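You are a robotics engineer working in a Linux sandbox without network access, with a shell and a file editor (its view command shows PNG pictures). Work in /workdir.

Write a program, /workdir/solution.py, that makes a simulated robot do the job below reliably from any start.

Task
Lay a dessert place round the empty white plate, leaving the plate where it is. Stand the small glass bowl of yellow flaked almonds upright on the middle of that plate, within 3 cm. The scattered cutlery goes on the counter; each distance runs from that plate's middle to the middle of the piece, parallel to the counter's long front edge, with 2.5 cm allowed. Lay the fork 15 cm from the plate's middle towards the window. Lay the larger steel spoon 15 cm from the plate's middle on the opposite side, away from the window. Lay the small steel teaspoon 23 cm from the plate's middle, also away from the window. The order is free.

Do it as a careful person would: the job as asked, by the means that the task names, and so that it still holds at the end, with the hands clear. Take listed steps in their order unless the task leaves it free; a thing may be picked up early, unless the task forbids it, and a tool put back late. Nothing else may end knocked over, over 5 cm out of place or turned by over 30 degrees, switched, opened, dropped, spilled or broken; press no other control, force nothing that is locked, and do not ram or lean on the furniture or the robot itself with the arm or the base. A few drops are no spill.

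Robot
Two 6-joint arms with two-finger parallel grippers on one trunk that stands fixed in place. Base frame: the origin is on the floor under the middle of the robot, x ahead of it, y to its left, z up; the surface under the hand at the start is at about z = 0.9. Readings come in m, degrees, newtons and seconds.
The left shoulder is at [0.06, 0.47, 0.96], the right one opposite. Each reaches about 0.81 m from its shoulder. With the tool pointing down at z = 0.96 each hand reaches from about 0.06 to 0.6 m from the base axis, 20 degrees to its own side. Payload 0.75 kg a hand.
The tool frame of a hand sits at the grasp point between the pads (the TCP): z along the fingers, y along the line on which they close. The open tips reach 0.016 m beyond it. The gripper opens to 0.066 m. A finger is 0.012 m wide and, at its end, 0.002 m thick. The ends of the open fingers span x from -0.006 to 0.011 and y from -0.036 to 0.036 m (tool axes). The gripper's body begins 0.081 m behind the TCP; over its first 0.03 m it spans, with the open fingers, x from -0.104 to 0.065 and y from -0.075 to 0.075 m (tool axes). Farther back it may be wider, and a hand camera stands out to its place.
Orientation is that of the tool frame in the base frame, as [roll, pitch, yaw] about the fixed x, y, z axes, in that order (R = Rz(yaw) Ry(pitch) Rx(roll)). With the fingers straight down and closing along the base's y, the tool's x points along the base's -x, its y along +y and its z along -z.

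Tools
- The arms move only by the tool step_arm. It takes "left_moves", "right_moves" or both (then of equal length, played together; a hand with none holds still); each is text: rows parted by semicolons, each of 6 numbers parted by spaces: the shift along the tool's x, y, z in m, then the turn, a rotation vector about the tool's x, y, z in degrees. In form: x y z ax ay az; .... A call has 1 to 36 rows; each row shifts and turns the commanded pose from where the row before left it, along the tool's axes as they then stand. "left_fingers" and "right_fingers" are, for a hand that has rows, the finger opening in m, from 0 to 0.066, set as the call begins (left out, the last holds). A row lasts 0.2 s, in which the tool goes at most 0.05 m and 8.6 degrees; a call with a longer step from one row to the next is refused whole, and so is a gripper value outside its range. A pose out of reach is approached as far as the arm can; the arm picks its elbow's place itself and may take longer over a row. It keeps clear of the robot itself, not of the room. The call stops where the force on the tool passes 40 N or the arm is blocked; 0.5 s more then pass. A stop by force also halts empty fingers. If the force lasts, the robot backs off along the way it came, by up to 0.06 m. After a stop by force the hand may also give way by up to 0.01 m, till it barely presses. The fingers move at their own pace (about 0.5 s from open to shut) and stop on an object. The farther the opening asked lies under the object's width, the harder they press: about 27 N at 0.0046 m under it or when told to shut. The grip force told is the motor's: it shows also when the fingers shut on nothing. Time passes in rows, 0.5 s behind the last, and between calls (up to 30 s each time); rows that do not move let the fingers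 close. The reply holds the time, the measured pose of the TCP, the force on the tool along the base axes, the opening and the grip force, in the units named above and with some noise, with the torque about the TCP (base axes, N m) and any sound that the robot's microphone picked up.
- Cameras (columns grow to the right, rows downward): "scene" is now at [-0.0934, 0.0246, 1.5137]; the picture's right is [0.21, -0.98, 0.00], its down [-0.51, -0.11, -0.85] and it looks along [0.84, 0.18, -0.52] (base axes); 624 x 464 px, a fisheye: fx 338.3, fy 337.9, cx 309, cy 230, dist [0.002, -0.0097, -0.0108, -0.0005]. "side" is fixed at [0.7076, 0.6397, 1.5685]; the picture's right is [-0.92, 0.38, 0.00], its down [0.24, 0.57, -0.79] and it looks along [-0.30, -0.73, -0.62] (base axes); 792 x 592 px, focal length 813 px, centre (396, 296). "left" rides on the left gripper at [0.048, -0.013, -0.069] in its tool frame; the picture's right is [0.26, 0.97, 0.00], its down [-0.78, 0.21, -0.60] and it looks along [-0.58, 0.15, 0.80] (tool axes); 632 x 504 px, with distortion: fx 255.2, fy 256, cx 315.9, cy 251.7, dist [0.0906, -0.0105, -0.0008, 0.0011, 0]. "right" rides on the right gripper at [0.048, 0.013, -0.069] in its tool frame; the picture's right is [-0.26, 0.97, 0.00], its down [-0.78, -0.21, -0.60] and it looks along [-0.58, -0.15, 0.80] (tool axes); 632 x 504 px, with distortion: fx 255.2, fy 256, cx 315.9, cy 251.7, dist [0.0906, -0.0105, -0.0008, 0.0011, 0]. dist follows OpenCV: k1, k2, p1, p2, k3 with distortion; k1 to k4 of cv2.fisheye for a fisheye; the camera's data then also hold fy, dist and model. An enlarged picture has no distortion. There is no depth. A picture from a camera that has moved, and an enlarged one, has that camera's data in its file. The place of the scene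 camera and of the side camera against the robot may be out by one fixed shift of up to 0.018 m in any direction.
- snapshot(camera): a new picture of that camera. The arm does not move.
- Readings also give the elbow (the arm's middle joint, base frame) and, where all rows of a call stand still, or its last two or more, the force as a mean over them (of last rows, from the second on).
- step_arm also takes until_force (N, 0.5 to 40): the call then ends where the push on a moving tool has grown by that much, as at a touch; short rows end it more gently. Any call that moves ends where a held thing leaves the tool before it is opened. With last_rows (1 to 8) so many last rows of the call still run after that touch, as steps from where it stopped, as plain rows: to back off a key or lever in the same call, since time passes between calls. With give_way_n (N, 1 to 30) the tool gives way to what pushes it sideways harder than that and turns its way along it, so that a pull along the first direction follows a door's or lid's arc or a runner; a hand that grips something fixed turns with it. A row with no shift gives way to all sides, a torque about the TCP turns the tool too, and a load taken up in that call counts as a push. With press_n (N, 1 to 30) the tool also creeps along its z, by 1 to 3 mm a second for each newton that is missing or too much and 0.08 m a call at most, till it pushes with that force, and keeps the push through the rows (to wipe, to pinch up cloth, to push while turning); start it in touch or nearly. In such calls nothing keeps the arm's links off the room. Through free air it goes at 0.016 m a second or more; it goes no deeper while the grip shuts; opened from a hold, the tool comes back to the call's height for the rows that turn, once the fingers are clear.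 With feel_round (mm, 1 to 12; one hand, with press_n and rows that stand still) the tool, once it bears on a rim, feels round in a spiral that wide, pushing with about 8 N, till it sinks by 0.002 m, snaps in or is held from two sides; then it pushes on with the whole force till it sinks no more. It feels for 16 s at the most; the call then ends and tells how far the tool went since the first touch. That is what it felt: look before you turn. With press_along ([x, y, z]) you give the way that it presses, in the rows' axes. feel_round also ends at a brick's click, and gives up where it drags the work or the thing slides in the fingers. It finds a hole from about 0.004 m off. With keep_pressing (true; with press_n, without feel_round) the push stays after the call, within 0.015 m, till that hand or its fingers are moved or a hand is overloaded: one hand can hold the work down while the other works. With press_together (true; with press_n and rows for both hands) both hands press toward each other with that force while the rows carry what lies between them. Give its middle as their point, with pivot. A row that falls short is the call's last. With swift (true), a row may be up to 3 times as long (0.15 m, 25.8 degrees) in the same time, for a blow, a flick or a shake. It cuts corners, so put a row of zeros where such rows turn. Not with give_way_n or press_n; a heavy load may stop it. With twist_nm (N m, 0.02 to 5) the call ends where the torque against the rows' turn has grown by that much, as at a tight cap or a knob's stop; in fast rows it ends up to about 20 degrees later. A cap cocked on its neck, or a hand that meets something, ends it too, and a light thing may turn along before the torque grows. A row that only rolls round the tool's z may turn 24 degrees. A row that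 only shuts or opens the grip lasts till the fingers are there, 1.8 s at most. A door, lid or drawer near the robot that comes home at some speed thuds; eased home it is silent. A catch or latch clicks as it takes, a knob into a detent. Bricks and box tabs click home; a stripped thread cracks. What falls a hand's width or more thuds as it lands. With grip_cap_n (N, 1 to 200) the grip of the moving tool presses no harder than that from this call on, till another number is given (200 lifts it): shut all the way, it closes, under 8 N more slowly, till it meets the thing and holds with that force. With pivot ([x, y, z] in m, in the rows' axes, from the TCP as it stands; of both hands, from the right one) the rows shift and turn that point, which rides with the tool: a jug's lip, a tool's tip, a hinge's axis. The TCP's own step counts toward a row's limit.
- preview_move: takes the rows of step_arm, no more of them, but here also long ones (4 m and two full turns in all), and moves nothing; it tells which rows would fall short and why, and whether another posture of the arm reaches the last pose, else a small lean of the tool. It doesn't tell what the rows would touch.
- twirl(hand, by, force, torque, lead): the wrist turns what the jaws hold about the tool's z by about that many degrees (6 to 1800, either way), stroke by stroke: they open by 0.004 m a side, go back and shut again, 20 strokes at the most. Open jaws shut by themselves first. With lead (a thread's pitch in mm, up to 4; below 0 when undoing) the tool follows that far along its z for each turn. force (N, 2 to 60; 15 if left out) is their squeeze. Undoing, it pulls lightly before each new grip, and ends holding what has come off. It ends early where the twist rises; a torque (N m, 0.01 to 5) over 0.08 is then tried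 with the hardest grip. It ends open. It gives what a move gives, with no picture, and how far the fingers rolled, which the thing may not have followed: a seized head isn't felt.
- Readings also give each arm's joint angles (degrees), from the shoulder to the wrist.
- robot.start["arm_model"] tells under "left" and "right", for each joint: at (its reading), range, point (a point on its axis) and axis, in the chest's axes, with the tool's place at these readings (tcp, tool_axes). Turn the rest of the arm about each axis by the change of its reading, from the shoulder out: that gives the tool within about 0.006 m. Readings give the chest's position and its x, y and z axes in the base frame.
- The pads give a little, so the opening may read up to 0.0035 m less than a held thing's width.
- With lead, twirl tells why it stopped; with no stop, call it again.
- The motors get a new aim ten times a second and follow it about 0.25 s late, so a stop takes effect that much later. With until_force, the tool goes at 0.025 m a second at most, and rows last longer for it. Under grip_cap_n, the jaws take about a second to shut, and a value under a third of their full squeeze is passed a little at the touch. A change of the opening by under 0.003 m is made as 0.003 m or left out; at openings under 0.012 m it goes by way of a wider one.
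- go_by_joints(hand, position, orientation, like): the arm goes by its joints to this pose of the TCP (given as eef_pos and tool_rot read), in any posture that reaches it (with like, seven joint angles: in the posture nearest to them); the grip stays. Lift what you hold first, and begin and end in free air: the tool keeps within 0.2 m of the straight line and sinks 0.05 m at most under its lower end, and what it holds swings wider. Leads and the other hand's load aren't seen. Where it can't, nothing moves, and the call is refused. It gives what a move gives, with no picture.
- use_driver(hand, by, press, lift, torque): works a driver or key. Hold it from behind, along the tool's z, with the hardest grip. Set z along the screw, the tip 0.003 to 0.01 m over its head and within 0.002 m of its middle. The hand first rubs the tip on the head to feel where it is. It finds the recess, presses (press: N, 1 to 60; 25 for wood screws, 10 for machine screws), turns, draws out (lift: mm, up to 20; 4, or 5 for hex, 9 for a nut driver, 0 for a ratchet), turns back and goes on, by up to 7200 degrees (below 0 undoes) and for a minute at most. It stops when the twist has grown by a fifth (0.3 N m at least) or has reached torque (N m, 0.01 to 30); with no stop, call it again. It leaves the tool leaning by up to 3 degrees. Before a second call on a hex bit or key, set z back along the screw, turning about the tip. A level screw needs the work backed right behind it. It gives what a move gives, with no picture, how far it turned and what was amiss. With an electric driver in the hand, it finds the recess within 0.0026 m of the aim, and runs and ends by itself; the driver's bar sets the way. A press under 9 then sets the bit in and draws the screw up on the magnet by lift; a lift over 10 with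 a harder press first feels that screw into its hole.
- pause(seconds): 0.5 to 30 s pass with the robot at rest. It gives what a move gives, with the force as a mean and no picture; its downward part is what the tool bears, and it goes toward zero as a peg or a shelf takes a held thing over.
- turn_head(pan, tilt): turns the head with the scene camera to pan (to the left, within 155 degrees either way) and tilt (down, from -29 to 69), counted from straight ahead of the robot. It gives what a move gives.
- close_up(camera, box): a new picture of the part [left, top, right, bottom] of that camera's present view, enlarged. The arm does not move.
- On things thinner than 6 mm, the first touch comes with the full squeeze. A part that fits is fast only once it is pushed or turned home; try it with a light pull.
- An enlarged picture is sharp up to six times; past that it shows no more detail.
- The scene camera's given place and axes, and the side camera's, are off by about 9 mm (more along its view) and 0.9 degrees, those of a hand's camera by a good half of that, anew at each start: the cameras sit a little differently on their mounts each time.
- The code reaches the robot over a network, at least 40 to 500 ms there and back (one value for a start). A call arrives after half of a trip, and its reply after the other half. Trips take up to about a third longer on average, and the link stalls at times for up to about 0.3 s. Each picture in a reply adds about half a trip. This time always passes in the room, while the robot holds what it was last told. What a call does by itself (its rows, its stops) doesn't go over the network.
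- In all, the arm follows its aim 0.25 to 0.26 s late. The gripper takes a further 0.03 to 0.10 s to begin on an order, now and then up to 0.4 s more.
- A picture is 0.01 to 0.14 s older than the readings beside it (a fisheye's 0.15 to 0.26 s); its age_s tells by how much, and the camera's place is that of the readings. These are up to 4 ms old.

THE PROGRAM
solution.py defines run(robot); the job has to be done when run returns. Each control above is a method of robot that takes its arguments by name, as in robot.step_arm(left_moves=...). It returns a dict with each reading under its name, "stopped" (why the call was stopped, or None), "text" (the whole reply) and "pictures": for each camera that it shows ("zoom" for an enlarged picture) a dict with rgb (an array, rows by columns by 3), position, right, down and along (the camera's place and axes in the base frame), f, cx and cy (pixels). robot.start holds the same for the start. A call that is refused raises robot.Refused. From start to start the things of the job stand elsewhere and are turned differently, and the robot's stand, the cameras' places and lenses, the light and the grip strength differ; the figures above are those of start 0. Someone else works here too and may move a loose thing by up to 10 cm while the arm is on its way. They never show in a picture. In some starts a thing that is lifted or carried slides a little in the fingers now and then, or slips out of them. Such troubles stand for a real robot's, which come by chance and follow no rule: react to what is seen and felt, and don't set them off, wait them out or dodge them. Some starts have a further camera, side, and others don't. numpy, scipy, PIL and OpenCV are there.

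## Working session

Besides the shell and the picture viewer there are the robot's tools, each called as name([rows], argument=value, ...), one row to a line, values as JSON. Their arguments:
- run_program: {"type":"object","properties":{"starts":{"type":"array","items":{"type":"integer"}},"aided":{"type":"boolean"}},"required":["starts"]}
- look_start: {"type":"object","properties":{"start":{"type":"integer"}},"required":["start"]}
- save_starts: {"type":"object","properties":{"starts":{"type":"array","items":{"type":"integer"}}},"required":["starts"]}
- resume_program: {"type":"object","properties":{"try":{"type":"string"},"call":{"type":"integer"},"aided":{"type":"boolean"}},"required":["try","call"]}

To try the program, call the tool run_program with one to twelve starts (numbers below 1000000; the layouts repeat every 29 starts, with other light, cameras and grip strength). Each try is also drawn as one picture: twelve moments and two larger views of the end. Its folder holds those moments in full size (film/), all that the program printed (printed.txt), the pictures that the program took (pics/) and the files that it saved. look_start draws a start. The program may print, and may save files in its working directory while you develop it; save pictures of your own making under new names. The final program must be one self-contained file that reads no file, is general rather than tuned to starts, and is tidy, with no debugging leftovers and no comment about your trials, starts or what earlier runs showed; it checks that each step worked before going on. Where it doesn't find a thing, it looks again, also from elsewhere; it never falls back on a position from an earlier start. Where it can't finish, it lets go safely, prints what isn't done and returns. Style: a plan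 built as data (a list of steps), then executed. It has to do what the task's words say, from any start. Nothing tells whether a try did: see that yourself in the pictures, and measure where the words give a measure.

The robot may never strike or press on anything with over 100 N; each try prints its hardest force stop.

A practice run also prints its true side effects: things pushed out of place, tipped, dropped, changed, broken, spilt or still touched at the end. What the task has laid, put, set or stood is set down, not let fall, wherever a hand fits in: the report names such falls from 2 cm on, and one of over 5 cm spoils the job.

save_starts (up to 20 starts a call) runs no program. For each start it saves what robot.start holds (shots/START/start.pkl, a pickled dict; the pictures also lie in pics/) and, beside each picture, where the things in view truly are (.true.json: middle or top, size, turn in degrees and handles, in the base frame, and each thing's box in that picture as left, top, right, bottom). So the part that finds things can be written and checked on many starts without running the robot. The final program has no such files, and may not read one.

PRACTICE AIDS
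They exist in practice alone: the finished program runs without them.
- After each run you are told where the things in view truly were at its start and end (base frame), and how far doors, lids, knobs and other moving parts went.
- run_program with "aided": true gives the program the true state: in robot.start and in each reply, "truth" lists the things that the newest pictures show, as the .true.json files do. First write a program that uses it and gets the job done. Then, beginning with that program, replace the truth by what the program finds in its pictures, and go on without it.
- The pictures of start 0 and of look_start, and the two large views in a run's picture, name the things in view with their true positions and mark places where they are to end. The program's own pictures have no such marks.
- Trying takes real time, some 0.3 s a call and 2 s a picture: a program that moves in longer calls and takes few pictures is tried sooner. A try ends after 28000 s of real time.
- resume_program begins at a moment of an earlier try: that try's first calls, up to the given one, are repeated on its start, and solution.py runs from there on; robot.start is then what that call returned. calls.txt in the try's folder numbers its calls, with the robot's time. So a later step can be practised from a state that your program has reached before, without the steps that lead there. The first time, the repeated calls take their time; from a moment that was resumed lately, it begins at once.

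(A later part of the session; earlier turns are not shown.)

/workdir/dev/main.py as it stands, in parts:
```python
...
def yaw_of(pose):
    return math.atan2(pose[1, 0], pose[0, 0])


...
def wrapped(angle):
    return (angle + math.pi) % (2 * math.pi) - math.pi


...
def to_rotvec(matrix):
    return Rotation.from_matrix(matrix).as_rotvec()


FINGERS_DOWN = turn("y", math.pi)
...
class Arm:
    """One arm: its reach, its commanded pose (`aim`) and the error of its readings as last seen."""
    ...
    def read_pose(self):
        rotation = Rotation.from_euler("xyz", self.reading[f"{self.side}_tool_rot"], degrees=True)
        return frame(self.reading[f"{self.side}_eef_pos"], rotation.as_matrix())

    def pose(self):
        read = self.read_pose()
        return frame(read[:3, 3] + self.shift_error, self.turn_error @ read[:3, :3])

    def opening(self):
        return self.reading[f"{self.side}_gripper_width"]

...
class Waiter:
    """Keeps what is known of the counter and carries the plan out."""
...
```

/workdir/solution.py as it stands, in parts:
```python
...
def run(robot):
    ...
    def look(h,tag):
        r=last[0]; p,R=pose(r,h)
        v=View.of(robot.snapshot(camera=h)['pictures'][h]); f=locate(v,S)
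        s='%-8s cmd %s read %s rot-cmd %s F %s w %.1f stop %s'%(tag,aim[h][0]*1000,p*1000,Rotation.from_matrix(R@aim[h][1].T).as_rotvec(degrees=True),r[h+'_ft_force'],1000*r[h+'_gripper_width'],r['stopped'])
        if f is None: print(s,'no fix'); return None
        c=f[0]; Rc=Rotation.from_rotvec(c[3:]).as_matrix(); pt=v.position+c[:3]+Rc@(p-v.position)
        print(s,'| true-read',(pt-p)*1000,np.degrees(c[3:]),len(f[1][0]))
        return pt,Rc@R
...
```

```bash
cd /workdir/dev; rm -f m_s*.png v.png; cat > debug.py <<'EOF'


# ---- debug hooks (dev only)
import pickle as _pickle, time as _time, traceback as _tb, sys as _sys
np.set_printoptions(precision=1, suppress=True, linewidth=220)
_LOG = open("log.txt", "w")
_KEEP = []
def _log(*a):
    print(*a, file=_LOG, flush=True)
def _who():
    f = _sys._getframe(2); out = []
    while f and len(out) < 4:
        n = f.f_code.co_name
        if not n.startswith("_") and not n.startswith("<"): out.append(n)
        f = f.f_back
    return "<".join(out)
def _rpy(p):
    return np.degrees(to_rotvec(p[:3, :3] @ FINGERS_DOWN[:3, :3]))
_command = Arm.command
def _cmd(self, aims, *a, **k):
    try:
        return _command(self, aims, *a, **k)
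    finally:
        r = self.reading; s = self.side
        _log("t%.0f %s n%d %s aim %s lag %s rotlag %s true %s rot %s w%.1f g%.0f F%s %s" % (r["time"], s[0], len(aims), _who(), self.aim[:3, 3] * 1000,
             (self.read_pose()[:3, 3] - self.aim[:3, 3]) * 1000, np.degrees(to_rotvec(self.read_pose()[:3, :3] @ self.aim[:3, :3].T)), self.pose()[:3, 3] * 1000, _rpy(self.pose()), 1000 * self.opening(), r[s + "_grip_force"], np.array(r[s + "_ft_force"]), r["stopped"] or ""))
        if "sound" in r["text"] or "hear" in r["text"]: _log("   TEXT", r["text"][-200:].replace("\n", " | "))
Arm.command = _cmd
_N = [0]
_snapshot = Arm.snapshot
def _snap(self):
    v = _snapshot(self); _N[0] += 1; self._last = v
    return v
Arm.snapshot = _snap
_look = Arm.look
def _lk(self, *a, **k):
    t = _time.process_time(); v = _look(self, *a, **k)
    _log("   LOOK #%d %s %s shift %s turn %s true %s  %.1fs" % (_N[0], _who(), "ok" if v is not None else "FAILED", self.shift_error * 1000, np.degrees(to_rotvec(self.turn_error)), self.pose()[:3, 3] * 1000, _time.process_time() - t))
    _KEEP.append(("look", _N[0], self.side, _who(), vars(v if v is not None else self._last), v is not None, self.pose(), self.opening()))
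    return v
Arm.look = _lk
_find_near = find_near
def find_near(view, name, pose, *a, **k):
    r = _find_near(view, name, pose, *a, **k)
    _log("   NEAR", name, None if r is None else ((r[:3, 3] - pose[:3, 3]) * 1000, round(math.degrees(wrapped(yaw_of(r) - yaw_of(pose))), 1)))
    _KEEP.append(("near", _N[0], name, pose, r))
    return r
_look_round = Waiter.look_round
def _lr(self, *a, **k):
    r = _look_round(self, *a, **k)
    _log("SURVEY", {n: (p[:3, 3] * 1000).round().tolist() + [round(math.degrees(yaw_of(p)))] for n, p in self.places.items()})
    v = dict(vars(self.survey)); v["rgb"] = cv2.imencode(".jpg", v["rgb"], [1, 97])[1]
    _KEEP.append(("survey", v, dict(self.places), self.front))
    return r
Waiter.look_round = _lr
_print = print
def print(*a, **k):
    _print(*a, **k)
    if "file" not in k: _print("PRINT", *a, file=_LOG, flush=True)
_run = run
def run(robot):
    try:
        _run(robot)
    except Exception:
        _log(_tb.format_exc()); raise
    finally:
        _pickle.dump(_KEEP, open("keep.pkl", "wb"))
EOF
cat > mk.sh <<'EOF'
#!/bin/bash
cd /workdir
if [ "$1" = d ]; then cat dev/main.py dev/debug.py > solution.py; else cp dev/main.py solution.py; fi
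python3 -m py_compile solution.py && rm -rf __pycache__
EOF
chmod +x mk.sh; ./mk.sh d
```

```text
(no output)
```

run_program(starts=[10])

```text
start 10: the program ran to its end; ended at 226 s after 159 calls; force stops 0; side effects: none; picture: runs/007_start10/film.png
truly, at the start (base frame, m): smoked glass bowl middle [0.689, -0.209, 0.926], turned -90.0 degrees; side plate middle [0.522, 0.058, 0.91], turned -90.0 degrees; fork middle [0.292, 0.158, 0.911], turned -75.0 degrees; kitchen counter top [0.685, -0.4, 0.9], turned -90.0 degrees; spoon middle [0.291, -0.136, 0.909], turned 70.0 degrees; teaspoon middle [0.523, -0.248, 0.907], turned -30.0 degrees; top counter drawer middle [0.482, -0.4, 0.771], slid to 0.0 (shut 0.0, open 0.475); saffron box lid middle [0.697, -0.299, 0.93], turned -92.0 degrees; saffron box middle [0.696, -0.298, 0.925], turned -92.0 degrees
truly, at the end (base frame, m): smoked glass bowl middle [0.523, 0.069, 0.933], turned -87.0 degrees; side plate middle [0.522, 0.058, 0.91], turned -90.0 degrees; fork middle [0.521, 0.205, 0.911], turned 0.0 degrees; kitchen counter top [0.685, -0.4, 0.9], turned -90.0 degrees; spoon middle [0.52, -0.098, 0.909], turned -27.0 degrees; teaspoon middle [0.491, -0.336, 0.907], turned -38.0 degrees; top counter drawer middle [0.482, -0.4, 0.771], slid to 0.0 (shut 0.0, open 0.475); fluted glass bowl middle [0.659, -0.444, 0.928], turned -90.0 degrees
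truly, parts that move: top counter drawer slides from 0 (shut) to 475 (open) mm: 0 at the start, 0 to 0 on the way, 0 at the end; baking cupboard door turns from 0 (shut) to 108 (open) degrees: 0 at the start, 0 to 0 on the way, 0 at the end; second counter drawer slides from 0 (shut) to 475 (open) mm: 0 at the start, 0 to 0 on the way, 0 at the end
bowl: right hand, to [0.5 0.1]
fork: left hand, to [0.5 0.2]
spoon: right hand, to [ 0.5 -0.1]
teaspoon: right hand, to [ 0.5 -0.2]
planning anew: the teaspoon is not where it was
left to do: ['teaspoon']
```

View /workdir/runs/007_start10/film.png

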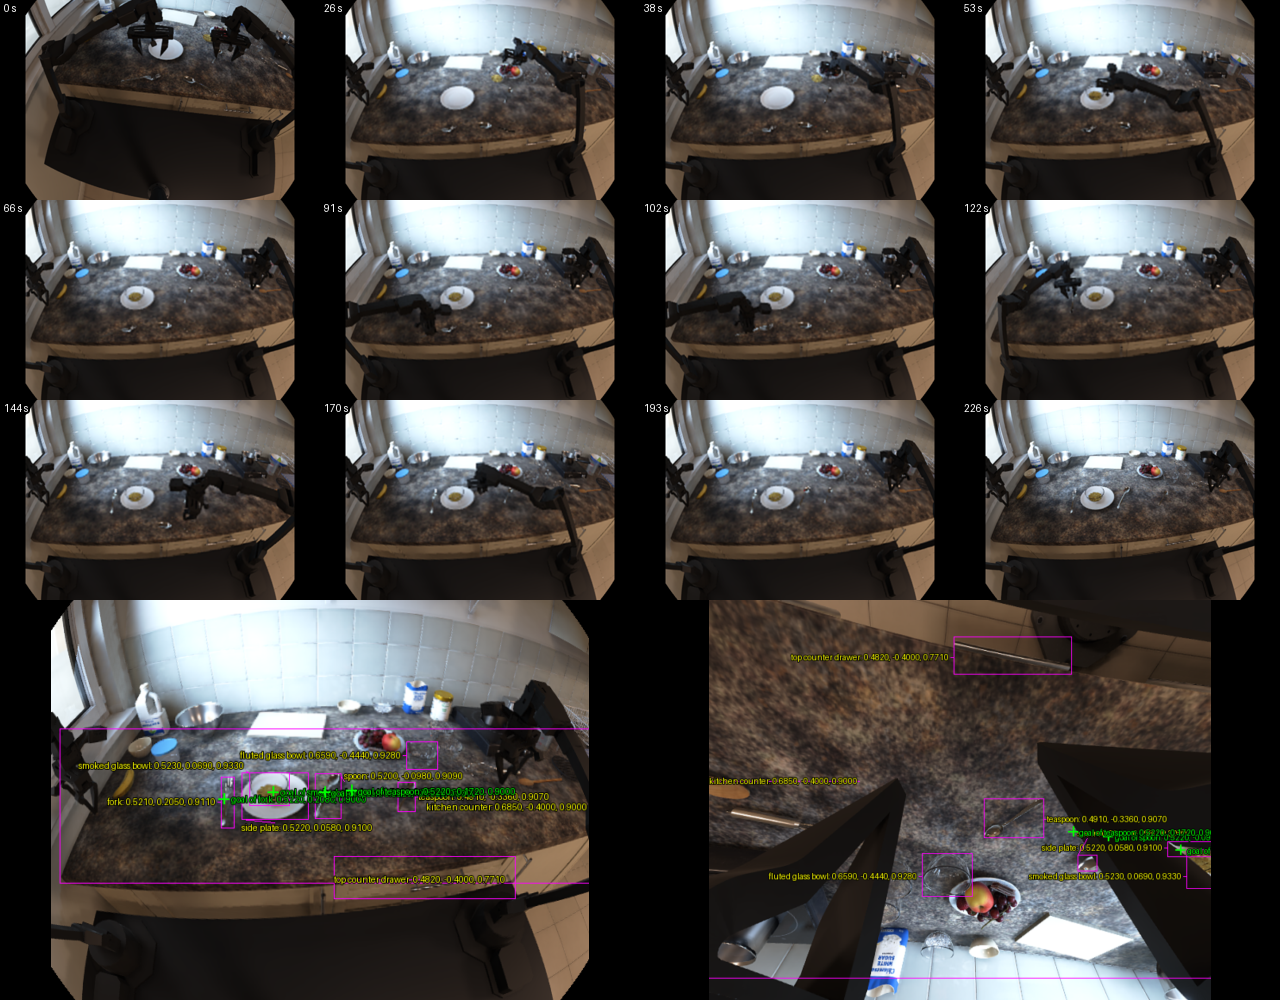

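```bash
cd /workdir/runs/007_start10; cut -c1-230 log.txt
```

```text
t3 l n13 follow<go<park<take_survey aim [ 280.  440. 1160.] lag [ 4.7  0.9 -1. ] rotlag [-0.8  0.7  0.2] true [ 284.7  440.9 1159. ] rot [ -1.    0.4 -34.8] w66.0 g0 F[10.3 -2.1  5.4] 
t6 r n11 follow<go<park<take_survey aim [ 280. -470. 1160.] lag [ 2.7 -2.7 -5.6] rotlag [ 0.7  1.  -0. ] true [ 282.7 -472.7 1154.4] rot [ 1.   0.8 25. ] w66.0 g0 F[ 0.4  1.5 -8.8] 
SURVEY {'plate': [521.0, 64.0, 900.0, 0], 'bowl': [689.0, -202.0, 900.0, 0], 'spoon': [290.0, -129.0, 900.0, 71], 'fork': [289.0, 162.0, 900.0, -75], 'teaspoon': [524.0, -242.0, 900.0, -30]}
PRINT bowl: right hand, to [0.5 0.1]
t26 r n16 follow<go<take<transfer aim [ 658.6 -265.7 1061.3] lag [-3.4 -1.7 -1.4] rotlag [ 0.2  0.7 -0. ] true [ 655.2 -267.4 1059.9] rot [ 19.4 -33.4  -6.8] w66.0 g0 F[-23.1  -7.9  -8. ] 
   LOOK #3 take<transfer<lay_place<run ok shift [-0.7  5.2 -3.1] turn [-2.1  0.4  0.8] true [ 654.5 -262.2 1056.8]  0.4s
t29 r n3 follow<go<take<transfer aim [ 665.6 -271.7 1030.4] lag [0.4 1.  5.6] rotlag [ 0.7 -0.   0.1] true [ 665.3 -265.5 1032.9] rot [ 21.  -34.2  -6.1] w66.0 g0 F[5.2 1.9 6.7] 
   LOOK #4 look<take<transfer<lay_place ok shift [-1.1  6.2 -3.9] turn [-2.1  0.5  1. ] true [ 664.9 -264.5 1032.1]  0.4s
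   NEAR bowl (array([-0.8, -1.8,  0. ]), 0.0)
t32 r n3 follow<go<take<transfer aim [ 670.8 -272.3  997.8] lag [-0.8  0.7  4.4] rotlag [0.8 0.  0.1] true [ 668.9 -265.4  998.3] rot [ 20.5 -33.6  -6.3] w66.0 g0 F[-2.3 -0.9  4.2] 
   LOOK #5 look<take<transfer<lay_place ok shift [-1.9  6.2 -3.5] turn [-2.1  0.5  1.1] true [ 668.1 -265.4  998.7]  0.4s
   NEAR bowl (array([0.2, 1.3, 0. ]), 0.0)
t34 r n3 follow<go<take<transfer aim [ 671.9 -271.4  973.1] lag [ 0.5 -0.3  5.1] rotlag [ 0.7  0.2 -0. ] true [ 670.5 -265.5  974.7] rot [ 20.2 -33.5  -6.3] w40.0 g0 F[5.3 1.4 7.1] 
   LOOK #6 take<transfer<lay_place<run ok shift [-1.4  5.8 -4.6] turn [-1.8  0.4  1.6] true [ 671.  -265.9  973.6]  0.3s
t36 r n3 follow<go<take<transfer aim [ 682.9 -263.1  955.9] lag [-1.9 -1.6  3.5] rotlag [0.7 0.1 0.4] true [ 679.6 -258.9  954.8] rot [ 20.6 -33.6  -5.8] w39.9 g0 F[-21.9  -7.5   1.9] 
t38 r n2 follow<go<take<transfer aim [ 692.1 -258.3  948.1] lag [ 0.2 -1.1  9.9] rotlag [ 0.6 -0.5  0.3] true [ 690.9 -253.6  953.4] rot [ 20.3 -34.3  -6.1] w39.8 g0 F[-23.9  -7.4   2.3] 
t39 r n3 grip<take<transfer<lay_place aim [ 692.1 -258.3  948.1] lag [ 0.4 -0.7  0.3] rotlag [0.5 0.4 0.3] true [ 691.1 -253.2  943.8] rot [ 20.  -33.4  -6.3] w3.0 g24 F[ 0.  -0.9  4.3] 
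   LOOK #7 take<transfer<lay_place<run ok shift [-2.3  7.1 -6.6] turn [-3.9 -3.5  0.8] true [ 690.2 -251.9  941.8]  0.2s
t42 r n3 nudge<rise<take<transfer aim [ 692.1 -258.3  973.1] lag [-0.3 -1.1 -9.8] rotlag [0.1 1.3 0.4] true [ 689.5 -252.3  956.7] rot [ 17.8 -36.7  -5.6] w3.0 g24 F[-23.   -7.4  -6.6] 
t43 r n1 nudge<rise<take<transfer aim [ 692.1 -258.3  983.2] lag [ 0.9 -0.5 -8.9] rotlag [0.2 1.1 0.5] true [ 690.7 -251.7  967.7] rot [ 17.9 -36.9  -5.5] w3.0 g24 F[-24.8  -7.3  -6.8] 
t48 r n20 follow<carry<transfer<lay_place aim [532.9   8.9 996.2] lag [-0.3 -1.5 -1.3] rotlag [-0.4  0.1 -0. ] true [530.3  14.5 988.3] rot [ 22.  -32.    3.4] w2.9 g24 F[-21.9 -23.2  -8.7] 
   LOOK #8 put<transfer<lay_place<run ok shift [-1.2  4.5 -2.1] turn [-1.9 -0.3  0.7] true [531.4  11.9 992.8]  0.4s
t50 r n3 follow<go<put<transfer aim [533.   12.5 976.2] lag [ 0.4  0.7 -1.4] rotlag [-0.3  0.2  0.1] true [532.2  17.7 972.7] rot [ 23.4 -31.5   3.8] w2.9 g24 F[8. 8. 4.] 
   LOOK #9 put<transfer<lay_place<run ok shift [-1.4  4.2 -2.4] turn [-1.9 -0.5  0.9] true [532.   17.4 972.4]  0.3s
t52 r n2 follow<go<put<transfer aim [532.6  10.6 966.6] lag [-0.3  1.6 -4.9] rotlag [-0.5  0.6  0.3] true [530.9  16.4 959.3] rot [ 23.2 -31.3   3.8] w2.9 g24 F[ 8.9 10.7  2.4] 
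t53 r n1 nudge<sink_to_touch<put<transfer aim [532.6  10.6 963.6] lag [-0.2  1.1 -4.3] rotlag [-0.6  0.5  0.3] true [531.   15.9 956.9] rot [ 23.1 -31.4   3.8] w2.9 g24 F[5.  5.8 1.6] 
t54 r n1 nudge<sink_to_touch<put<transfer aim [532.6  10.6 960.6] lag [ 0.2  1.5 -1.8] rotlag [-0.4  0.3  0.3] true [531.4  16.3 956.4] rot [ 23.2 -31.5   3.7] w2.9 g24 F[8.1 9.1 3.9] 
t56 r n1 nudge<sink_to_touch<put<transfer aim [532.6  10.6 965.7] lag [-0.6  1.  -7.4] rotlag [-0.6  0.5  0.3] true [530.6  15.8 955.9] rot [ 23.1 -31.4   3.8] w2.9 g24 F[-4.5 -5.9 -2.8] 
t57 r n3 grip<put<transfer<lay_place aim [532.6  10.6 965.7] lag [-1.1  1.  -7.3] rotlag [-0.7  0.8  0.2] true [530.1  15.8 956. ] rot [ 22.9 -31.1   3.6] w39.9 g0 F[-13.8 -14.7  -4.5] 
t59 r n4 nudge<rise<put<transfer aim [ 520.     0.7 1010.7] lag [  2.4   2.  -21.6] rotlag [-1.1  1.2  0. ] true [521.    6.9 986.7] rot [ 22.5 -30.7   3.5] w39.9 g0 F[19.7 22.2  2.2] 
t60 r n2 nudge<rise<put<transfer aim [ 515.9   -2.5 1025. ] lag [  2.7   0.9 -25.2] rotlag [-1.6  1.7 -0.2] true [517.2   2.6 997.4] rot [ 21.9 -30.3   3.3] w39.9 g0 F[ 8.6  9.4 -3.6] 
t62 r n2 follow<go<park<take_survey aim [ 515.9   -2.5 1065.2] lag [  0.1  -0.5 -15. ] rotlag [-1.   1.1 -0.2] true [ 516.    -3.  1050.2] rot [ 24.1 -30.6   1.7] w39.9 g0 F[-10.4 -10.1  -9.8] 
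t66 r n20 follow<go<park<take_survey aim [ 279.9 -469.5 1175. ] lag [ 2.1 -1.3 -5.9] rotlag [ 1.1  1.  -0.2] true [ 282.  -470.8 1169.1] rot [ 2.6 -0.  24.9] w65.9 g0 F[ 2.9  1.  -8.6] 
SURVEY {'plate': [521.0, 64.0, 900.0, 0], 'bowl': [518.0, 75.0, 909.0, 0], 'spoon': [290.0, -129.0, 900.0, 71], 'fork': [289.0, 162.0, 900.0, -75], 'teaspoon': [523.0, -242.0, 900.0, -30]}
PRINT fork: left hand, to [0.5 0.2]
t80 l n11 follow<go<take<transfer aim [ 281.3  174.8 1041. ] lag [-4.3  3.4  2. ] rotlag [-0.1  0.3  0.4] true [ 277.   178.2 1043. ] rot [  0.6  -0.6 -74.9] w66.0 g0 F[-8.8 12.3 -6.3] 
   LOOK #10 take<transfer<lay_place<run ok shift [ 3.1 -3.2  1.3] turn [-0.  -2.   4.7] true [ 280.1  175.  1044.3]  0.5s
t83 l n3 follow<go<take<transfer aim [ 287.1  175.4 1002.7] lag [-1.5 -1.   7.8] rotlag [-0.9 -0.5  0.1] true [ 288.7  171.2 1011.8] rot [ -0.1  -1.3 -75.6] w66.0 g0 F[ 1.2 -1.9  7.2] 
   LOOK #11 look<take<transfer<lay_place ok shift [ 2.4 -3.3  1.3] turn [ 0.2 -2.   4.6] true [ 288.   171.1 1011.8]  0.5s
   NEAR fork (array([0.5, 1.8, 0. ]), 0.3)
t86 l n3 follow<go<take<transfer aim [285.5 181.8 966.9] lag [ 0.2 -1.3  5.7] rotlag [-1.  -0.7 -0.1] true [288.1 177.2 973.9] rot [ -0.1  -0.2 -75. ] w66.0 g0 F[ 1.3 -2.5  7.4] 
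   LOOK #12 look<take<transfer<lay_place ok shift [ 2.4 -3.1  0.7] turn [ 0.1 -2.   4.3] true [288.1 177.4 973.3]  0.5s
   NEAR fork (array([ 0.2, -0.7,  0. ]), 0.0)
t88 l n3 follow<go<take<transfer aim [284.1 181.1 944.6] lag [0.8 0.2 7. ] rotlag [-0.7 -0.4 -0. ] true [287.3 178.2 952.3] rot [ -0.    0.4 -74.8] w34.1 g0 F[ 2.2 -1.2  6.7] 
   LOOK #13 take<transfer<lay_place<run ok shift [ 2.2 -3.1  0.8] turn [ 0.2 -2.   4.3] true [287.1 178.2 952.4]  0.4s
t91 l n3 follow<go<take<transfer aim [283.6 179.7 921.2] lag [ 2.2 -1.   7.2] rotlag [-0.8 -0.5  0. ] true [288.  175.6 929.2] rot [ -0.   -0.1 -74.8] w34.1 g0 F[ 2.3 -1.6  6.1] 
t92 l n1 nudge<sink_to_touch<take<transfer aim [283.6 179.7 918.2] lag [ 1.6 -1.1  7.4] rotlag [-0.7 -0.5  0. ] true [287.4 175.5 926.4] rot [  0.1  -0.1 -74.8] w34.1 g0 F[ 0.2 -0.9  5.5] 
t93 l n1 nudge<sink_to_touch<take<transfer aim [283.6 179.7 915.2] lag [ 1.6 -1.2  8. ] rotlag [-0.7 -0.5  0. ] true [287.4 175.4 924. ] rot [  0.1  -0.1 -74.8] w34.1 g0 F[ 2.1 -0.6  6.5] 
t94 l n1 nudge<sink_to_touch<take<transfer aim [283.6 179.7 912.2] lag [ 1.7 -1.6  6.7] rotlag [-0.8 -0.6  0. ] true [287.5 175.  919.7] rot [  0.1  -0.2 -74.8] w34.1 g0 F[ 3.  -1.6  6.8] 
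t95 l n1 nudge<sink_to_touch<take<transfer aim [283.6 179.7 909.2] lag [ 1.3 -1.5  7.2] rotlag [-0.8 -0.6  0. ] true [287.1 175.1 917.2] rot [  0.1  -0.2 -74.8] w34.1 g0 F[ 2.9 -2.1 10.7] 
t96 l n1 nudge<sink_to_touch<take<transfer aim [283.6 179.7 906.2] lag [ 1.6 -1.5 10.1] rotlag [-0.8 -0.7  0.2] true [287.4 175.1 917.1] rot [  0.2  -0.3 -74.6] w33.5 g0 F[ 1.9 -0.7 18.2] 
t97 l n1 nudge<sink_to_touch<take<transfer aim [283.6 179.7 911.6] lag [ 1.3 -1.6  4.8] rotlag [-0.7 -0.7  0.2] true [287.1 175.  917.2] rot [  0.2  -0.2 -74.6] w33.9 g0 F[-2.5  4.   3.9] 
t99 l n3 grip<take<transfer<lay_place aim [283.6 179.7 911.6] lag [ 0.9 -1.9  4.7] rotlag [-0.8 -0.6  0.2] true [286.7 174.7 917.1] rot [  0.1  -0.2 -74.6] w7.5 g24 F[ 1.7 -1.1  8. ] 
   LOOK #14 take<transfer<lay_place<run ok shift [ 1.7 -3.5  0.9] turn [ 0.3 -2.   4.3] true [286.2 174.3 917.2]  0.3s
t101 l n3 nudge<rise<take<transfer aim [283.6 179.7 936.6] lag [ -2.1   1.  -10.9] rotlag [0.9 1.  0.2] true [283.2 177.2 926.6] rot [  0.4   2.3 -74.6] w7.5 g24 F[  0.4  -0.4 -10.3] 
t102 l n2 nudge<rise<take<transfer aim [283.6 179.7 952.2] lag [ -2.2   1.7 -10.5] rotlag [1.  1.  0.2] true [283.1 177.9 942.6] rot [  0.5   2.4 -74.6] w7.5 g24 F[ 0.3 -0.5 -9.6] 
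t107 l n17 follow<carry<transfer<lay_place aim [509.7 216.  956.8] lag [-1.2 -0.8  0.9] rotlag [-0.4  0.4 -0.5] true [510.2 211.7 958.6] rot [-1.1 -2.6 -0.5] w7.5 g24 F[-21.8  12.1  -5.9] 
   LOOK #15 put<transfer<lay_place<run ok shift [6.8 6.4 1.1] turn [ 1.2 -1.5  4.7] true [515.3 221.6 958.8]  0.4s
t109 l n3 follow<go<put<transfer aim [503.6 208.6 937.2] lag [1.2 0.5 6. ] rotlag [-0.8 -0.4 -0. ] true [511.6 215.5 944.3] rot [-0.5 -0.9  0.7] w7.5 g24 F[ 3.5 -1.2  6.8] 
   LOOK #16 put<transfer<lay_place<run ok shift [6.9 7.1 0.5] turn [ 1.2 -1.6  4.6] true [511.7 216.2 943.7]  0.4s
t111 l n2 follow<go<put<transfer aim [501.2 206.6 922.6] lag [1.1 0.2 5.5] rotlag [-0.8 -0.   0. ] true [509.2 213.9 928.6] rot [-0.1  0.5  0.3] w7.5 g24 F[ 3.6 -1.2  5.9] 
t112 l n1 nudge<sink_to_touch<put<transfer aim [501.2 206.6 919.6] lag [ 1.5 -0.3  5.6] rotlag [-0.8 -0.   0. ] true [509.6 213.4 925.7] rot [-0.1  0.5  0.3] w7.5 g24 F[ 3.8 -1.1  6.2] 
t113 l n1 nudge<sink_to_touch<put<transfer aim [501.2 206.6 916.6] lag [ 1.1 -0.2  5.4] rotlag [-0.8  0.1 -0.1] true [509.2 213.5 922.5] rot [-0.1  0.6  0.2] w7.5 g24 F[ 4.1 -2.2  5.6] 
t114 l n1 nudge<sink_to_touch<put<transfer aim [501.2 206.6 913.6] lag [0.9 0.1 5.4] rotlag [-0.7  0.1 -0.1] true [509.  213.8 919.5] rot [0.  0.6 0.2] w7.5 g24 F[ 0.4 -0.3  5.1] 
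t116 l n1 nudge<sink_to_touch<put<transfer aim [501.2 206.6 910.6] lag [ 0.8 -0.1  5.9] rotlag [-0.8 -0.  -0.1] true [508.9 213.6 917. ] rot [-0.1  0.5  0.2] w7.5 g24 F[ 7.9 -3.   9.1] 
t117 l n1 nudge<sink_to_touch<put<transfer aim [501.2 206.6 907.6] lag [ 1.  -0.1  8.7] rotlag [-0.8 -0.  -0.1] true [509.1 213.6 916.8] rot [-0.1  0.5  0.2] w7.5 g23 F[13.7 -6.2 16.8] 
t118 l n1 nudge<sink_to_touch<put<transfer aim [501.2 206.6 912.9] lag [ 0.9 -0.1  3.5] rotlag [-0.8 -0.  -0.1] true [509.  213.6 916.9] rot [-0.1  0.5  0.2] w7.5 g24 F[-4.5  1.8  5.1] 
t120 l n3 grip<put<transfer<lay_place aim [501.2 206.6 912.9] lag [ 0.1 -3.8  3.4] rotlag [-1.2 -0.2 -0.4] true [508.2 209.9 916.8] rot [-0.5  0.3 -0.1] w33.1 g0 F[ 7.2 -5.6  6.7] 
t121 l n4 nudge<rise<put<transfer aim [501.2 206.6 957.9] lag [ -2.3  -2.  -11.8] rotlag [-0.3  1.5 -0.3] true [505.8 211.7 946.6] rot [0.3 2.1 0.1] w33.5 g0 F[-10.1   4.9  -7.4] 
t122 l n2 nudge<rise<put<transfer aim [501.2 206.6 973.1] lag [ -1.4  -1.8 -11.2] rotlag [-0.3  1.5 -0.3] true [506.7 211.9 962.4] rot [0.3 2.1 0.1] w33.5 g0 F[-10.    5.   -7.2] 
t124 l n3 follow<go<park<take_survey aim [ 501.2  206.6 1051.2] lag [ 0.  -1.8  1.9] rotlag [-0.9  0.2 -0.3] true [ 501.2  204.8 1053.1] rot [-1.3  2.3 -4.6] w33.5 g0 F[-25.9  14.2 -13.1] 
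t127 l n13 follow<go<park<take_survey aim [ 280.   441.8 1158.1] lag [ 3.6  0.1 -2. ] rotlag [-1.   0.2  0.2] true [ 283.6  441.9 1156.1] rot [ -0.2  -0.5 -34.5] w65.7 g0 F[11.7 -3.   8.7] 
t129 r n2 follow<go<park<take_survey aim [ 277.9 -468.7 1165.9] lag [ 1.7 -2.2  0. ] rotlag [ 1.   0.7 -0.1] true [ 279.6 -470.9 1165.9] rot [-0.1 -0.3 25.1] w65.9 g0 F[10.5 -1.1 11.3] 
SURVEY {'plate': [521.0, 64.0, 900.0, 0], 'bowl': [518.0, 75.0, 909.0, 0], 'spoon': [290.0, -129.0, 900.0, 71], 'fork': [521.0, 211.0, 900.0, 1], 'teaspoon': [523.0, -242.0, 900.0, -30]}
PRINT spoon: right hand, to [ 0.5 -0.1]
t144 r n13 follow<go<take<transfer aim [ 278.2 -155.5 1040. ] lag [-1.1 -3.1  0.6] rotlag [-0.1  0.1 -0.2] true [ 277.1 -158.6 1040.6] rot [ 10.  -16.4  69.8] w65.9 g0 F[-8.  -9.  -5.9] 
   LOOK #17 take<transfer<lay_place<run ok shift [ 3.8 -0.1 -1.1] turn [-1.8 -0.9  1.2] true [ 280.9 -158.7 1039.5]  0.5s
t146 r n3 follow<go<take<transfer aim [ 277.2 -154.3 1004.5] lag [-0.6  1.3  7.5] rotlag [ 0.3 -0.6  0.2] true [ 280.4 -153.1 1010.9] rot [ 11.1 -16.4  70.6] w65.9 g0 F[0.5 1.8 7.9] 
   LOOK #18 look<take<transfer<lay_place ok shift [ 3.2 -0.1 -1.3] turn [-1.7 -0.8  1.4] true [ 279.8 -153.1 1010.7]  0.5s
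   NEAR spoon (array([ 0.2, -0.9,  0. ]), -0.4)
t149 r n3 follow<go<take<transfer aim [ 279.  -154.8  968.6] lag [0.9 0.9 7.1] rotlag [ 0.5 -0.6  0.3] true [ 283.1 -154.   974.4] rot [ 11.2 -15.9  69.8] w65.9 g0 F[-0.3  2.2  5. ] 
   LOOK #19 look<take<transfer<lay_place ok shift [ 2.7  0.1 -1.1] turn [-1.7 -0.7  1.6] true [ 282.6 -153.8  974.6]  0.4s
   NEAR spoon (array([0., 0., 0.]), 0.3)
t152 r n3 follow<go<take<transfer aim [ 281.6 -145.   945.4] lag [ 2.  -0.3  6.9] rotlag [ 0.7 -0.6  0.2] true [ 286.3 -145.2  951.2] rot [ 11.2 -15.7  69.8] w33.9 g0 F[2.  1.2 7.2] 
   LOOK #20 take<transfer<lay_place<run ok shift [ 2.3  0.  -1. ] turn [-1.7 -0.7  1.7] true [ 285.9 -145.3  951.3]  0.3s
t154 r n3 follow<go<take<transfer aim [ 280.8 -143.7  923.6] lag [1.4 0.  5.7] rotlag [ 0.6 -0.4 -0.1] true [ 284.5 -143.7  928.3] rot [ 11.1 -15.5  69.7] w33.9 g0 F[1.9 1.7 6.3] 
t155 r n1 nudge<sink_to_touch<take<transfer aim [ 280.8 -143.7  920.6] lag [0.1 0.5 5.9] rotlag [ 0.5 -0.5 -0.1] true [ 283.2 -143.2  925.5] rot [ 11.  -15.5  69.7] w33.9 g0 F[2.4 1.9 7.2] 
t156 r n1 nudge<sink_to_touch<take<transfer aim [ 280.8 -143.7  917.6] lag [0.5 0.8 5.8] rotlag [ 0.6 -0.4 -0.1] true [ 283.6 -142.9  922.4] rot [ 11.1 -15.5  69.7] w33.9 g0 F[1.8 1.9 6. ] 
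t157 r n1 nudge<sink_to_touch<take<transfer aim [ 280.8 -143.7  914.6] lag [0.3 1.  6.4] rotlag [ 0.6 -0.4 -0.1] true [ 283.4 -142.7  920. ] rot [ 11.1 -15.5  69.7] w33.9 g0 F[1.5 2.1 6.7] 
t158 r n1 nudge<sink_to_touch<take<transfer aim [ 280.8 -143.7  911.6] lag [0.3 0.8 7.9] rotlag [ 0.6 -0.4 -0. ] true [ 283.4 -142.9  918.5] rot [ 11.1 -15.4  69.8] w33.7 g0 F[ 0.1 -1.8 10.4] 
t159 r n1 nudge<sink_to_touch<take<transfer aim [ 280.8 -143.7  908.6] lag [ 0.8  0.8 10.8] rotlag [ 0.6 -0.5 -0.1] true [ 283.9 -142.9  918.4] rot [ 11.1 -15.5  69.7] w33.3 g0 F[-2.2 -1.6 19.8] 
t160 r n1 nudge<sink_to_touch<take<transfer aim [ 280.8 -143.7  915.7] lag [0.4 0.7 3.9] rotlag [ 0.7 -0.4 -0.1] true [ 283.5 -143.   918.6] rot [ 11.2 -15.5  69.7] w33.5 g0 F[-5.7 -5.6 -0.2] 
t162 r n3 grip<take<transfer<lay_place aim [ 280.8 -143.7  915.7] lag [0.4 0.4 3.8] rotlag [ 0.5 -0.4 -0.1] true [ 283.5 -143.3  918.5] rot [ 11.  -15.4  69.7] w7.0 g24 F[-2.6 -3.3  1.8] 
   LOOK #21 take<transfer<lay_place<run ok shift [ 2.2  0.1 -0.8] turn [-1.3 -0.5  1.9] true [ 283.4 -143.2  918.7]  0.2s
t164 r n3 nudge<rise<take<transfer aim [ 280.8 -143.7  940.7] lag [ -2.7  -3.  -11. ] rotlag [-1.3  0.9  0.3] true [ 280.3 -146.6  928.9] rot [ 10.8 -13.2  70.2] w7.0 g24 F[ -0.8  -0.3 -10.1] 
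t166 r n2 nudge<rise<take<transfer aim [ 280.8 -143.7  955.5] lag [ -1.8  -2.4 -10.6] rotlag [-1.3  0.9  0.1] true [ 281.2 -146.   944.1] rot [ 10.8 -13.2  70. ] w7.0 g24 F[  0.1  -0.8 -10.3] 
t170 r n16 follow<carry<transfer<lay_place aim [506.8 -83.6 960.1] lag [-0.8 -0.3 -0.3] rotlag [0.2 0.5 0.3] true [508.2 -83.8 959. ] rot [ -0.4 -20.6   0.7] w1.4 g25 F[-19.8 -20.8  -6.2] 
   LOOK #22 put<transfer<lay_place<run ok shift [-0.9  2.2  1. ] turn [-1.7 -0.5  0.9] true [505.1 -81.7 960.8]  0.3s
t172 r n3 follow<go<put<transfer aim [508.8 -87.7 940. ] lag [0.7 2.3 5.6] rotlag [ 0.5 -0.4 -0. ] true [508.6 -83.2 946.6] rot [  0.3 -18.8  -0.2] w1.4 g24 F[4.1 4.5 6.8] 
   LOOK #23 put<transfer<lay_place<run ok shift [-1.2  2.3  1.1] turn [-1.6 -0.6  1. ] true [508.3 -83.1 946.7]  0.3s
t174 r n3 follow<go<put<transfer aim [507.7 -90.4 924.1] lag [0.3 2.  5.8] rotlag [ 0.4 -0.3 -0.3] true [506.8 -86.1 931. ] rot [ -0.2 -18.   -0. ] w1.4 g24 F[4.5 5.9 7.1] 
t175 r n1 nudge<sink_to_touch<put<transfer aim [507.7 -90.4 921.1] lag [0.3 2.  6.4] rotlag [ 0.5 -0.2 -0.1] true [506.8 -86.1 928.6] rot [ -0.1 -17.9   0.1] w1.4 g24 F[4.4 5.8 7. ] 
t176 r n1 nudge<sink_to_touch<put<transfer aim [507.7 -90.4 918.1] lag [0.1 2.  7.1] rotlag [ 0.5 -0.2 -0. ] true [506.6 -86.1 926.3] rot [ -0.1 -17.9   0.2] w1.4 g24 F[3.5 4.3 7.3] 
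t178 r n1 nudge<sink_to_touch<put<transfer aim [507.7 -90.4 915.1] lag [0.6 2.5 7.1] rotlag [ 0.5 -0.1 -0. ] true [507.1 -85.6 923.3] rot [ -0.1 -17.8   0.2] w1.4 g24 F[-0.7  0.7  6.4] 
t179 r n1 nudge<sink_to_touch<put<transfer aim [507.7 -90.4 912.1] lag [0.8 2.5 6.9] rotlag [ 0.5 -0.2  0.1] true [507.3 -85.6 920.1] rot [ -0.1 -17.9   0.3] w1.4 g24 F[3.6 4.9 6.9] 
t180 r n1 nudge<sink_to_touch<put<transfer aim [507.7 -90.4 909.1] lag [0.7 2.3 8.2] rotlag [ 0.6 -0.3  0.1] true [507.2 -85.8 918.4] rot [  0.  -18.    0.3] w1.4 g24 F[12.8 14.7 14. ] 
t181 r n1 nudge<sink_to_touch<put<transfer aim [507.7 -90.4 906.1] lag [ 1.   2.4 11.2] rotlag [ 0.7 -0.4  0. ] true [507.5 -85.7 918.4] rot [  0.1 -18.1   0.2] w1.4 g24 F[ 8.9 11.1 14.9] 
t182 r n1 nudge<sink_to_touch<put<transfer aim [507.7 -90.4 913.5] lag [0.3 1.9 4. ] rotlag [ 0.5 -0.2 -0. ] true [506.8 -86.2 918.6] rot [ -0.1 -17.9   0.2] w1.4 g24 F[-16.5 -15.6  -0.9] 
t184 r n3 grip<put<transfer<lay_place aim [507.7 -90.4 913.5] lag [0.  1.1 4.1] rotlag [ 0.4 -0.  -0.2] true [506.5 -87.  918.7] rot [ -0.2 -17.7   0.1] w34.1 g0 F[5.1 4.9 4.7] 
t186 r n4 nudge<rise<put<transfer aim [500.6 -90.4 958.5] lag [ -0.3  -3.1 -22.7] rotlag [-1.6  1.9 -0.4] true [499.1 -91.2 936.9] rot [ -2.2 -15.8   0.1] w34.5 g0 F[-1.7 -1.9 -8.8] 
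t187 r n3 nudge<rise<put<transfer aim [496.3 -90.4 985.3] lag [  0.2  -1.  -23. ] rotlag [-1.6  1.9 -0.4] true [495.3 -89.1 963.4] rot [ -2.2 -15.8   0.1] w34.5 g0 F[-0.3 -2.2 -8.7] 
t189 r n3 follow<go<park<take_survey aim [ 496.3  -90.4 1063. ] lag [-1.  -2.8  0.1] rotlag [-0.2  0.2 -0.2] true [ 495.3  -93.2 1063.1] rot [  2.4 -18.7  -0.9] w34.5 g0 F[-19.5 -19.9 -12.6] 
t193 r n16 follow<go<park<take_survey aim [ 281.  -467.2 1159.9] lag [ 4.7 -1.8 -2.9] rotlag [ 0.6  0.1 -0. ] true [ 285.7 -469.  1157. ] rot [ 0.9 -0.2 25.1] w66.0 g0 F[10.7  1.1  9.1] 
SURVEY {'plate': [521.0, 64.0, 900.0, 0], 'bowl': [518.0, 75.0, 909.0, 0], 'fork': [521.0, 211.0, 900.0, 1], 'teaspoon': [523.0, -242.0, 900.0, -30], 'spoon': [520.0, -92.0, 900.0, -27]}
PRINT teaspoon: right hand, to [ 0.5 -0.2]
t207 r n13 follow<go<take<transfer aim [ 510.4 -235.8 1042.9] lag [-1.6 -1.7  0.3] rotlag [0.6 0.1 0.3] true [ 508.8 -237.5 1043.2] rot [  0.    0.5 -29.6] w66.0 g0 F[-23.8 -12.8 -11.8] 
   LOOK #24 take<transfer<lay_place<run ok shift [-2.   3.3  1. ] turn [-1.7  0.2  0.5] true [ 506.8 -234.2 1044.2]  0.5s
t210 r n3 follow<go<take<transfer aim [ 518.6 -239.1 1004.7] lag [ 0.   0.8 -4.7] rotlag [-0.1  1.   0.1] true [ 516.6 -235.  1001. ] rot [ -1.    0.7 -30.2] w66.0 g0 F[16.2  7.9  7.2] 
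   LOOK #25 look<take<transfer<lay_place ok shift [-2.1  3.4  1. ] turn [-1.8  0.2  0.8] true [ 516.5 -234.9 1001. ]  0.5s
   NEAR teaspoon (array([0., 0., 0.]), 0.4)
t212 r n2 follow<go<take<transfer aim [ 517.1 -241.8  979.7] lag [  1.    1.1 -15.7] rotlag [-0.5  2.   0.1] true [ 516.  -237.3  965. ] rot [ -0.6   0.9 -29.5] w66.0 g0 F[25.2 12.1  3.2] 
   LOOK #26 look<take<transfer<lay_place ok shift [-2.4  3.3  0.8] turn [-1.8  0.2  1. ] true [ 515.7 -237.4  964.8]  0.4s
   NEAR teaspoon None
t215 r n3 grip<let_go<lay_place<run aim [ 517.1 -241.8  979.7] lag [  0.5   0.7 -15.6] rotlag [-0.4  1.9  0.1] true [ 515.2 -237.8  964.9] rot [ -0.5   0.9 -29.3] w40.0 g0 F[19.7 11.   2. ] 
t217 r n5 nudge<rise<let_go<lay_place aim [ 517.1 -241.8 1029.7] lag [ -0.1  -0.6 -12. ] rotlag [-0.3  1.5  0.3] true [ 514.6 -239.1 1018.5] rot [ -0.2   0.5 -29.1] w40.0 g0 F[-11.2  -5.4  -9.2] 
t218 r n2 follow<go<park<take_survey aim [ 517.1 -241.8 1052. ] lag [-1.8 -1.3  2.4] rotlag [0.3 0.1 0.3] true [ 515.3 -243.1 1054.4] rot [  2.5  -0.5 -30.1] w40.0 g0 F[-24.5 -11.7 -12. ] 
t222 r n13 follow<go<park<take_survey aim [ 281.8 -468.7 1157.6] lag [ 4.4 -2.  -1.5] rotlag [ 0.9  0.1 -0.1] true [ 286.2 -470.7 1156.1] rot [ 0.7 -0.4 24.6] w66.0 g0 F[10.9  1.8  8.9] 
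SURVEY {'plate': [521.0, 64.0, 900.0, 0], 'bowl': [518.0, 75.0, 909.0, 0], 'fork': [521.0, 211.0, 900.0, 1], 'teaspoon': [492.0, -331.0, 900.0, -38], 'spoon': [520.0, -92.0, 900.0, -27]}
PRINT planning anew: the teaspoon is not where it was
PRINT left to do: ['teaspoon']
```

```bash
cd /workdir/dev; cat > mont.py <<'EOF'
import sys,pickle,cv2,numpy as np
def load(run): return pickle.load(open(f'/workdir/runs/{run}/keep.pkl','rb'))
if __name__=='__main__':
    K=load(sys.argv[1]); ids=[int(a) for a in sys.argv[2:]]
    ims={k[1]:k[4]['rgb'] for k in K if k[0]=='look'}
    out=[]
    for i in ids:
        im=(255*(ims[i]/255.)**0.7).astype('uint8')[...,::-1].copy(); cv2.putText(im,str(i),(5,25),0,0.9,(0,255,255),2); out.append(im)
    n=3 if len(out)>4 else 2
    while len(out)%n: out.append(out[0]*0)
    m=np.vstack([np.hstack(out[i:i+n]) for i in range(0,len(out),n)])
    if n==3: m=cv2.resize(m,None,fx=0.8,fy=0.8,interpolation=cv2.INTER_AREA)
    cv2.imwrite('/workdir/dev/v.png',m)
EOF
python3 mont.py 007_start10 6 7 8 21 22 23
```

```text
(no output)
```

View /workdir/dev/v.png

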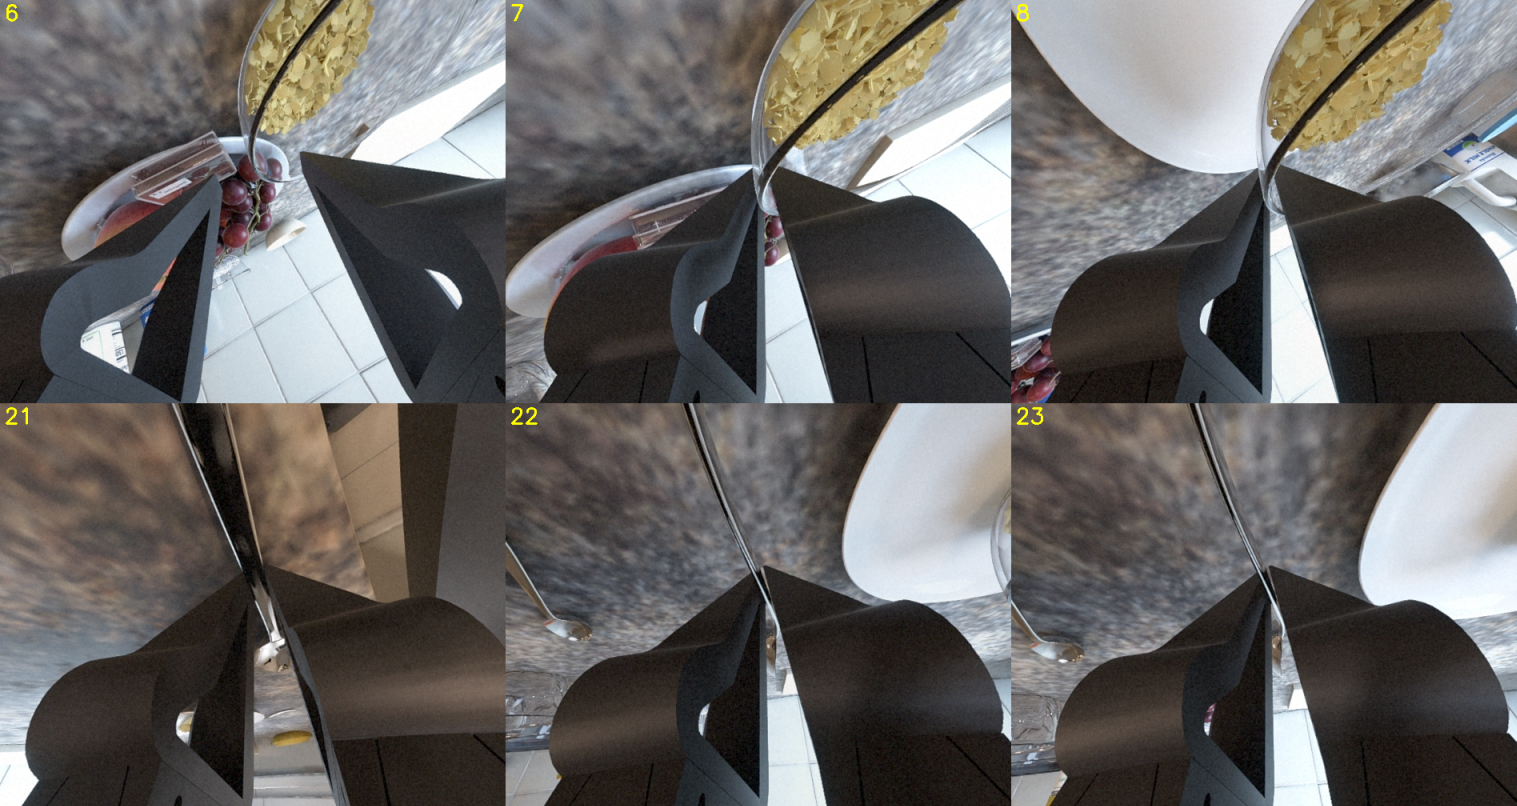

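```bash
cd /workdir/runs/007_start10; ls -la . | head -20; ls pics | head -8; ls pics | wc -l; du -sh .; cat printed.txt | head -20; head -c 900 calls.txt; df -h /workdir | tail -1
```

```text
total 29608
drwxr-xr-x  4 agent agent     4096 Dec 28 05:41 .
drwxr-xr-x 19 agent agent     4096 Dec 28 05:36 ..
-rw-r--r--  1 agent agent     3159 Jan  1  1970 calls.txt
drwxr-xr-x  2 agent agent     4096 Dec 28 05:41 film
-rw-r--r--  1 agent agent  1449190 Jan  1  1970 film.png
-rw-r--r--  1 agent agent 28764178 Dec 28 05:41 keep.pkl
-rw-r--r--  1 agent agent    20534 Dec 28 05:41 log.txt
drwxr-xr-x  2 agent agent     4096 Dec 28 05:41 pics
-rw-r--r--  1 agent agent      205 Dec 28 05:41 printed.txt
-rw-r--r--  1 agent agent    48900 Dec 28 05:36 solution.py
000_left.json
000_left.png
000_right.json
000_right.png
000_scene.json
000_scene.png
000_side.json
000_side.png
150
71M	.
bowl: right hand, to [0.5 0.1]
fork: left hand, to [0.5 0.2]
spoon: right hand, to [ 0.5 -0.1]
teaspoon: right hand, to [ 0.5 -0.2]
planning anew: the teaspoon is not where it was
left to do: ['teaspoon']
1 3.3 s step_arm
2 6.5 s step_arm
3 8.0 s turn_head
4 8.3 s close_up
5 8.9 s close_up
6 9.4 s close_up
7 10.1 s close_up
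8 10.6 s close_up
9 11.1 s close_up
10 11.7 s close_up
11 12.3 s close_up
12 12.9 s close_up
13 13.8 s snapshot
14 14.3 s snapshot
15 26.5 s step_arm
16 27.0 s snapshot
17 29.1 s step_arm
18 29.5 s snapshot
19 31.6 s step_arm
20 32.0 s snapshot
21 34.0 s step_arm
22 34.4 s snapshot
23 36.3 s step_arm
24 37.6 s step_arm
25 39.2 s step_arm
26 39.6 s snapshot
27 41.6 s step_arm
28 42.8 s step_arm
29 47.7 s step_arm
30 48.1 s snapshot
31 50.1 s step_arm
32 50.5 s snapshot
33 52.2 s step_arm
34 53.4 s step_arm
35 54.4 s step_arm
36 55.6 s step_arm
37 57.2 s step_arm
38 58.9 s step_arm
39 60.1 s step_arm
40 61.5 s step_arm
41 66.4 s step_arm
42 66.7 s close_up
43 67.3 s close_up
44 67.8 s close_up
45 68.3 s close_up
46 68.9 s close_up
47 69.4 s close_up
48 69.9 s close_up
49/dev/vda        252G  2.3G   79G   3% /
```

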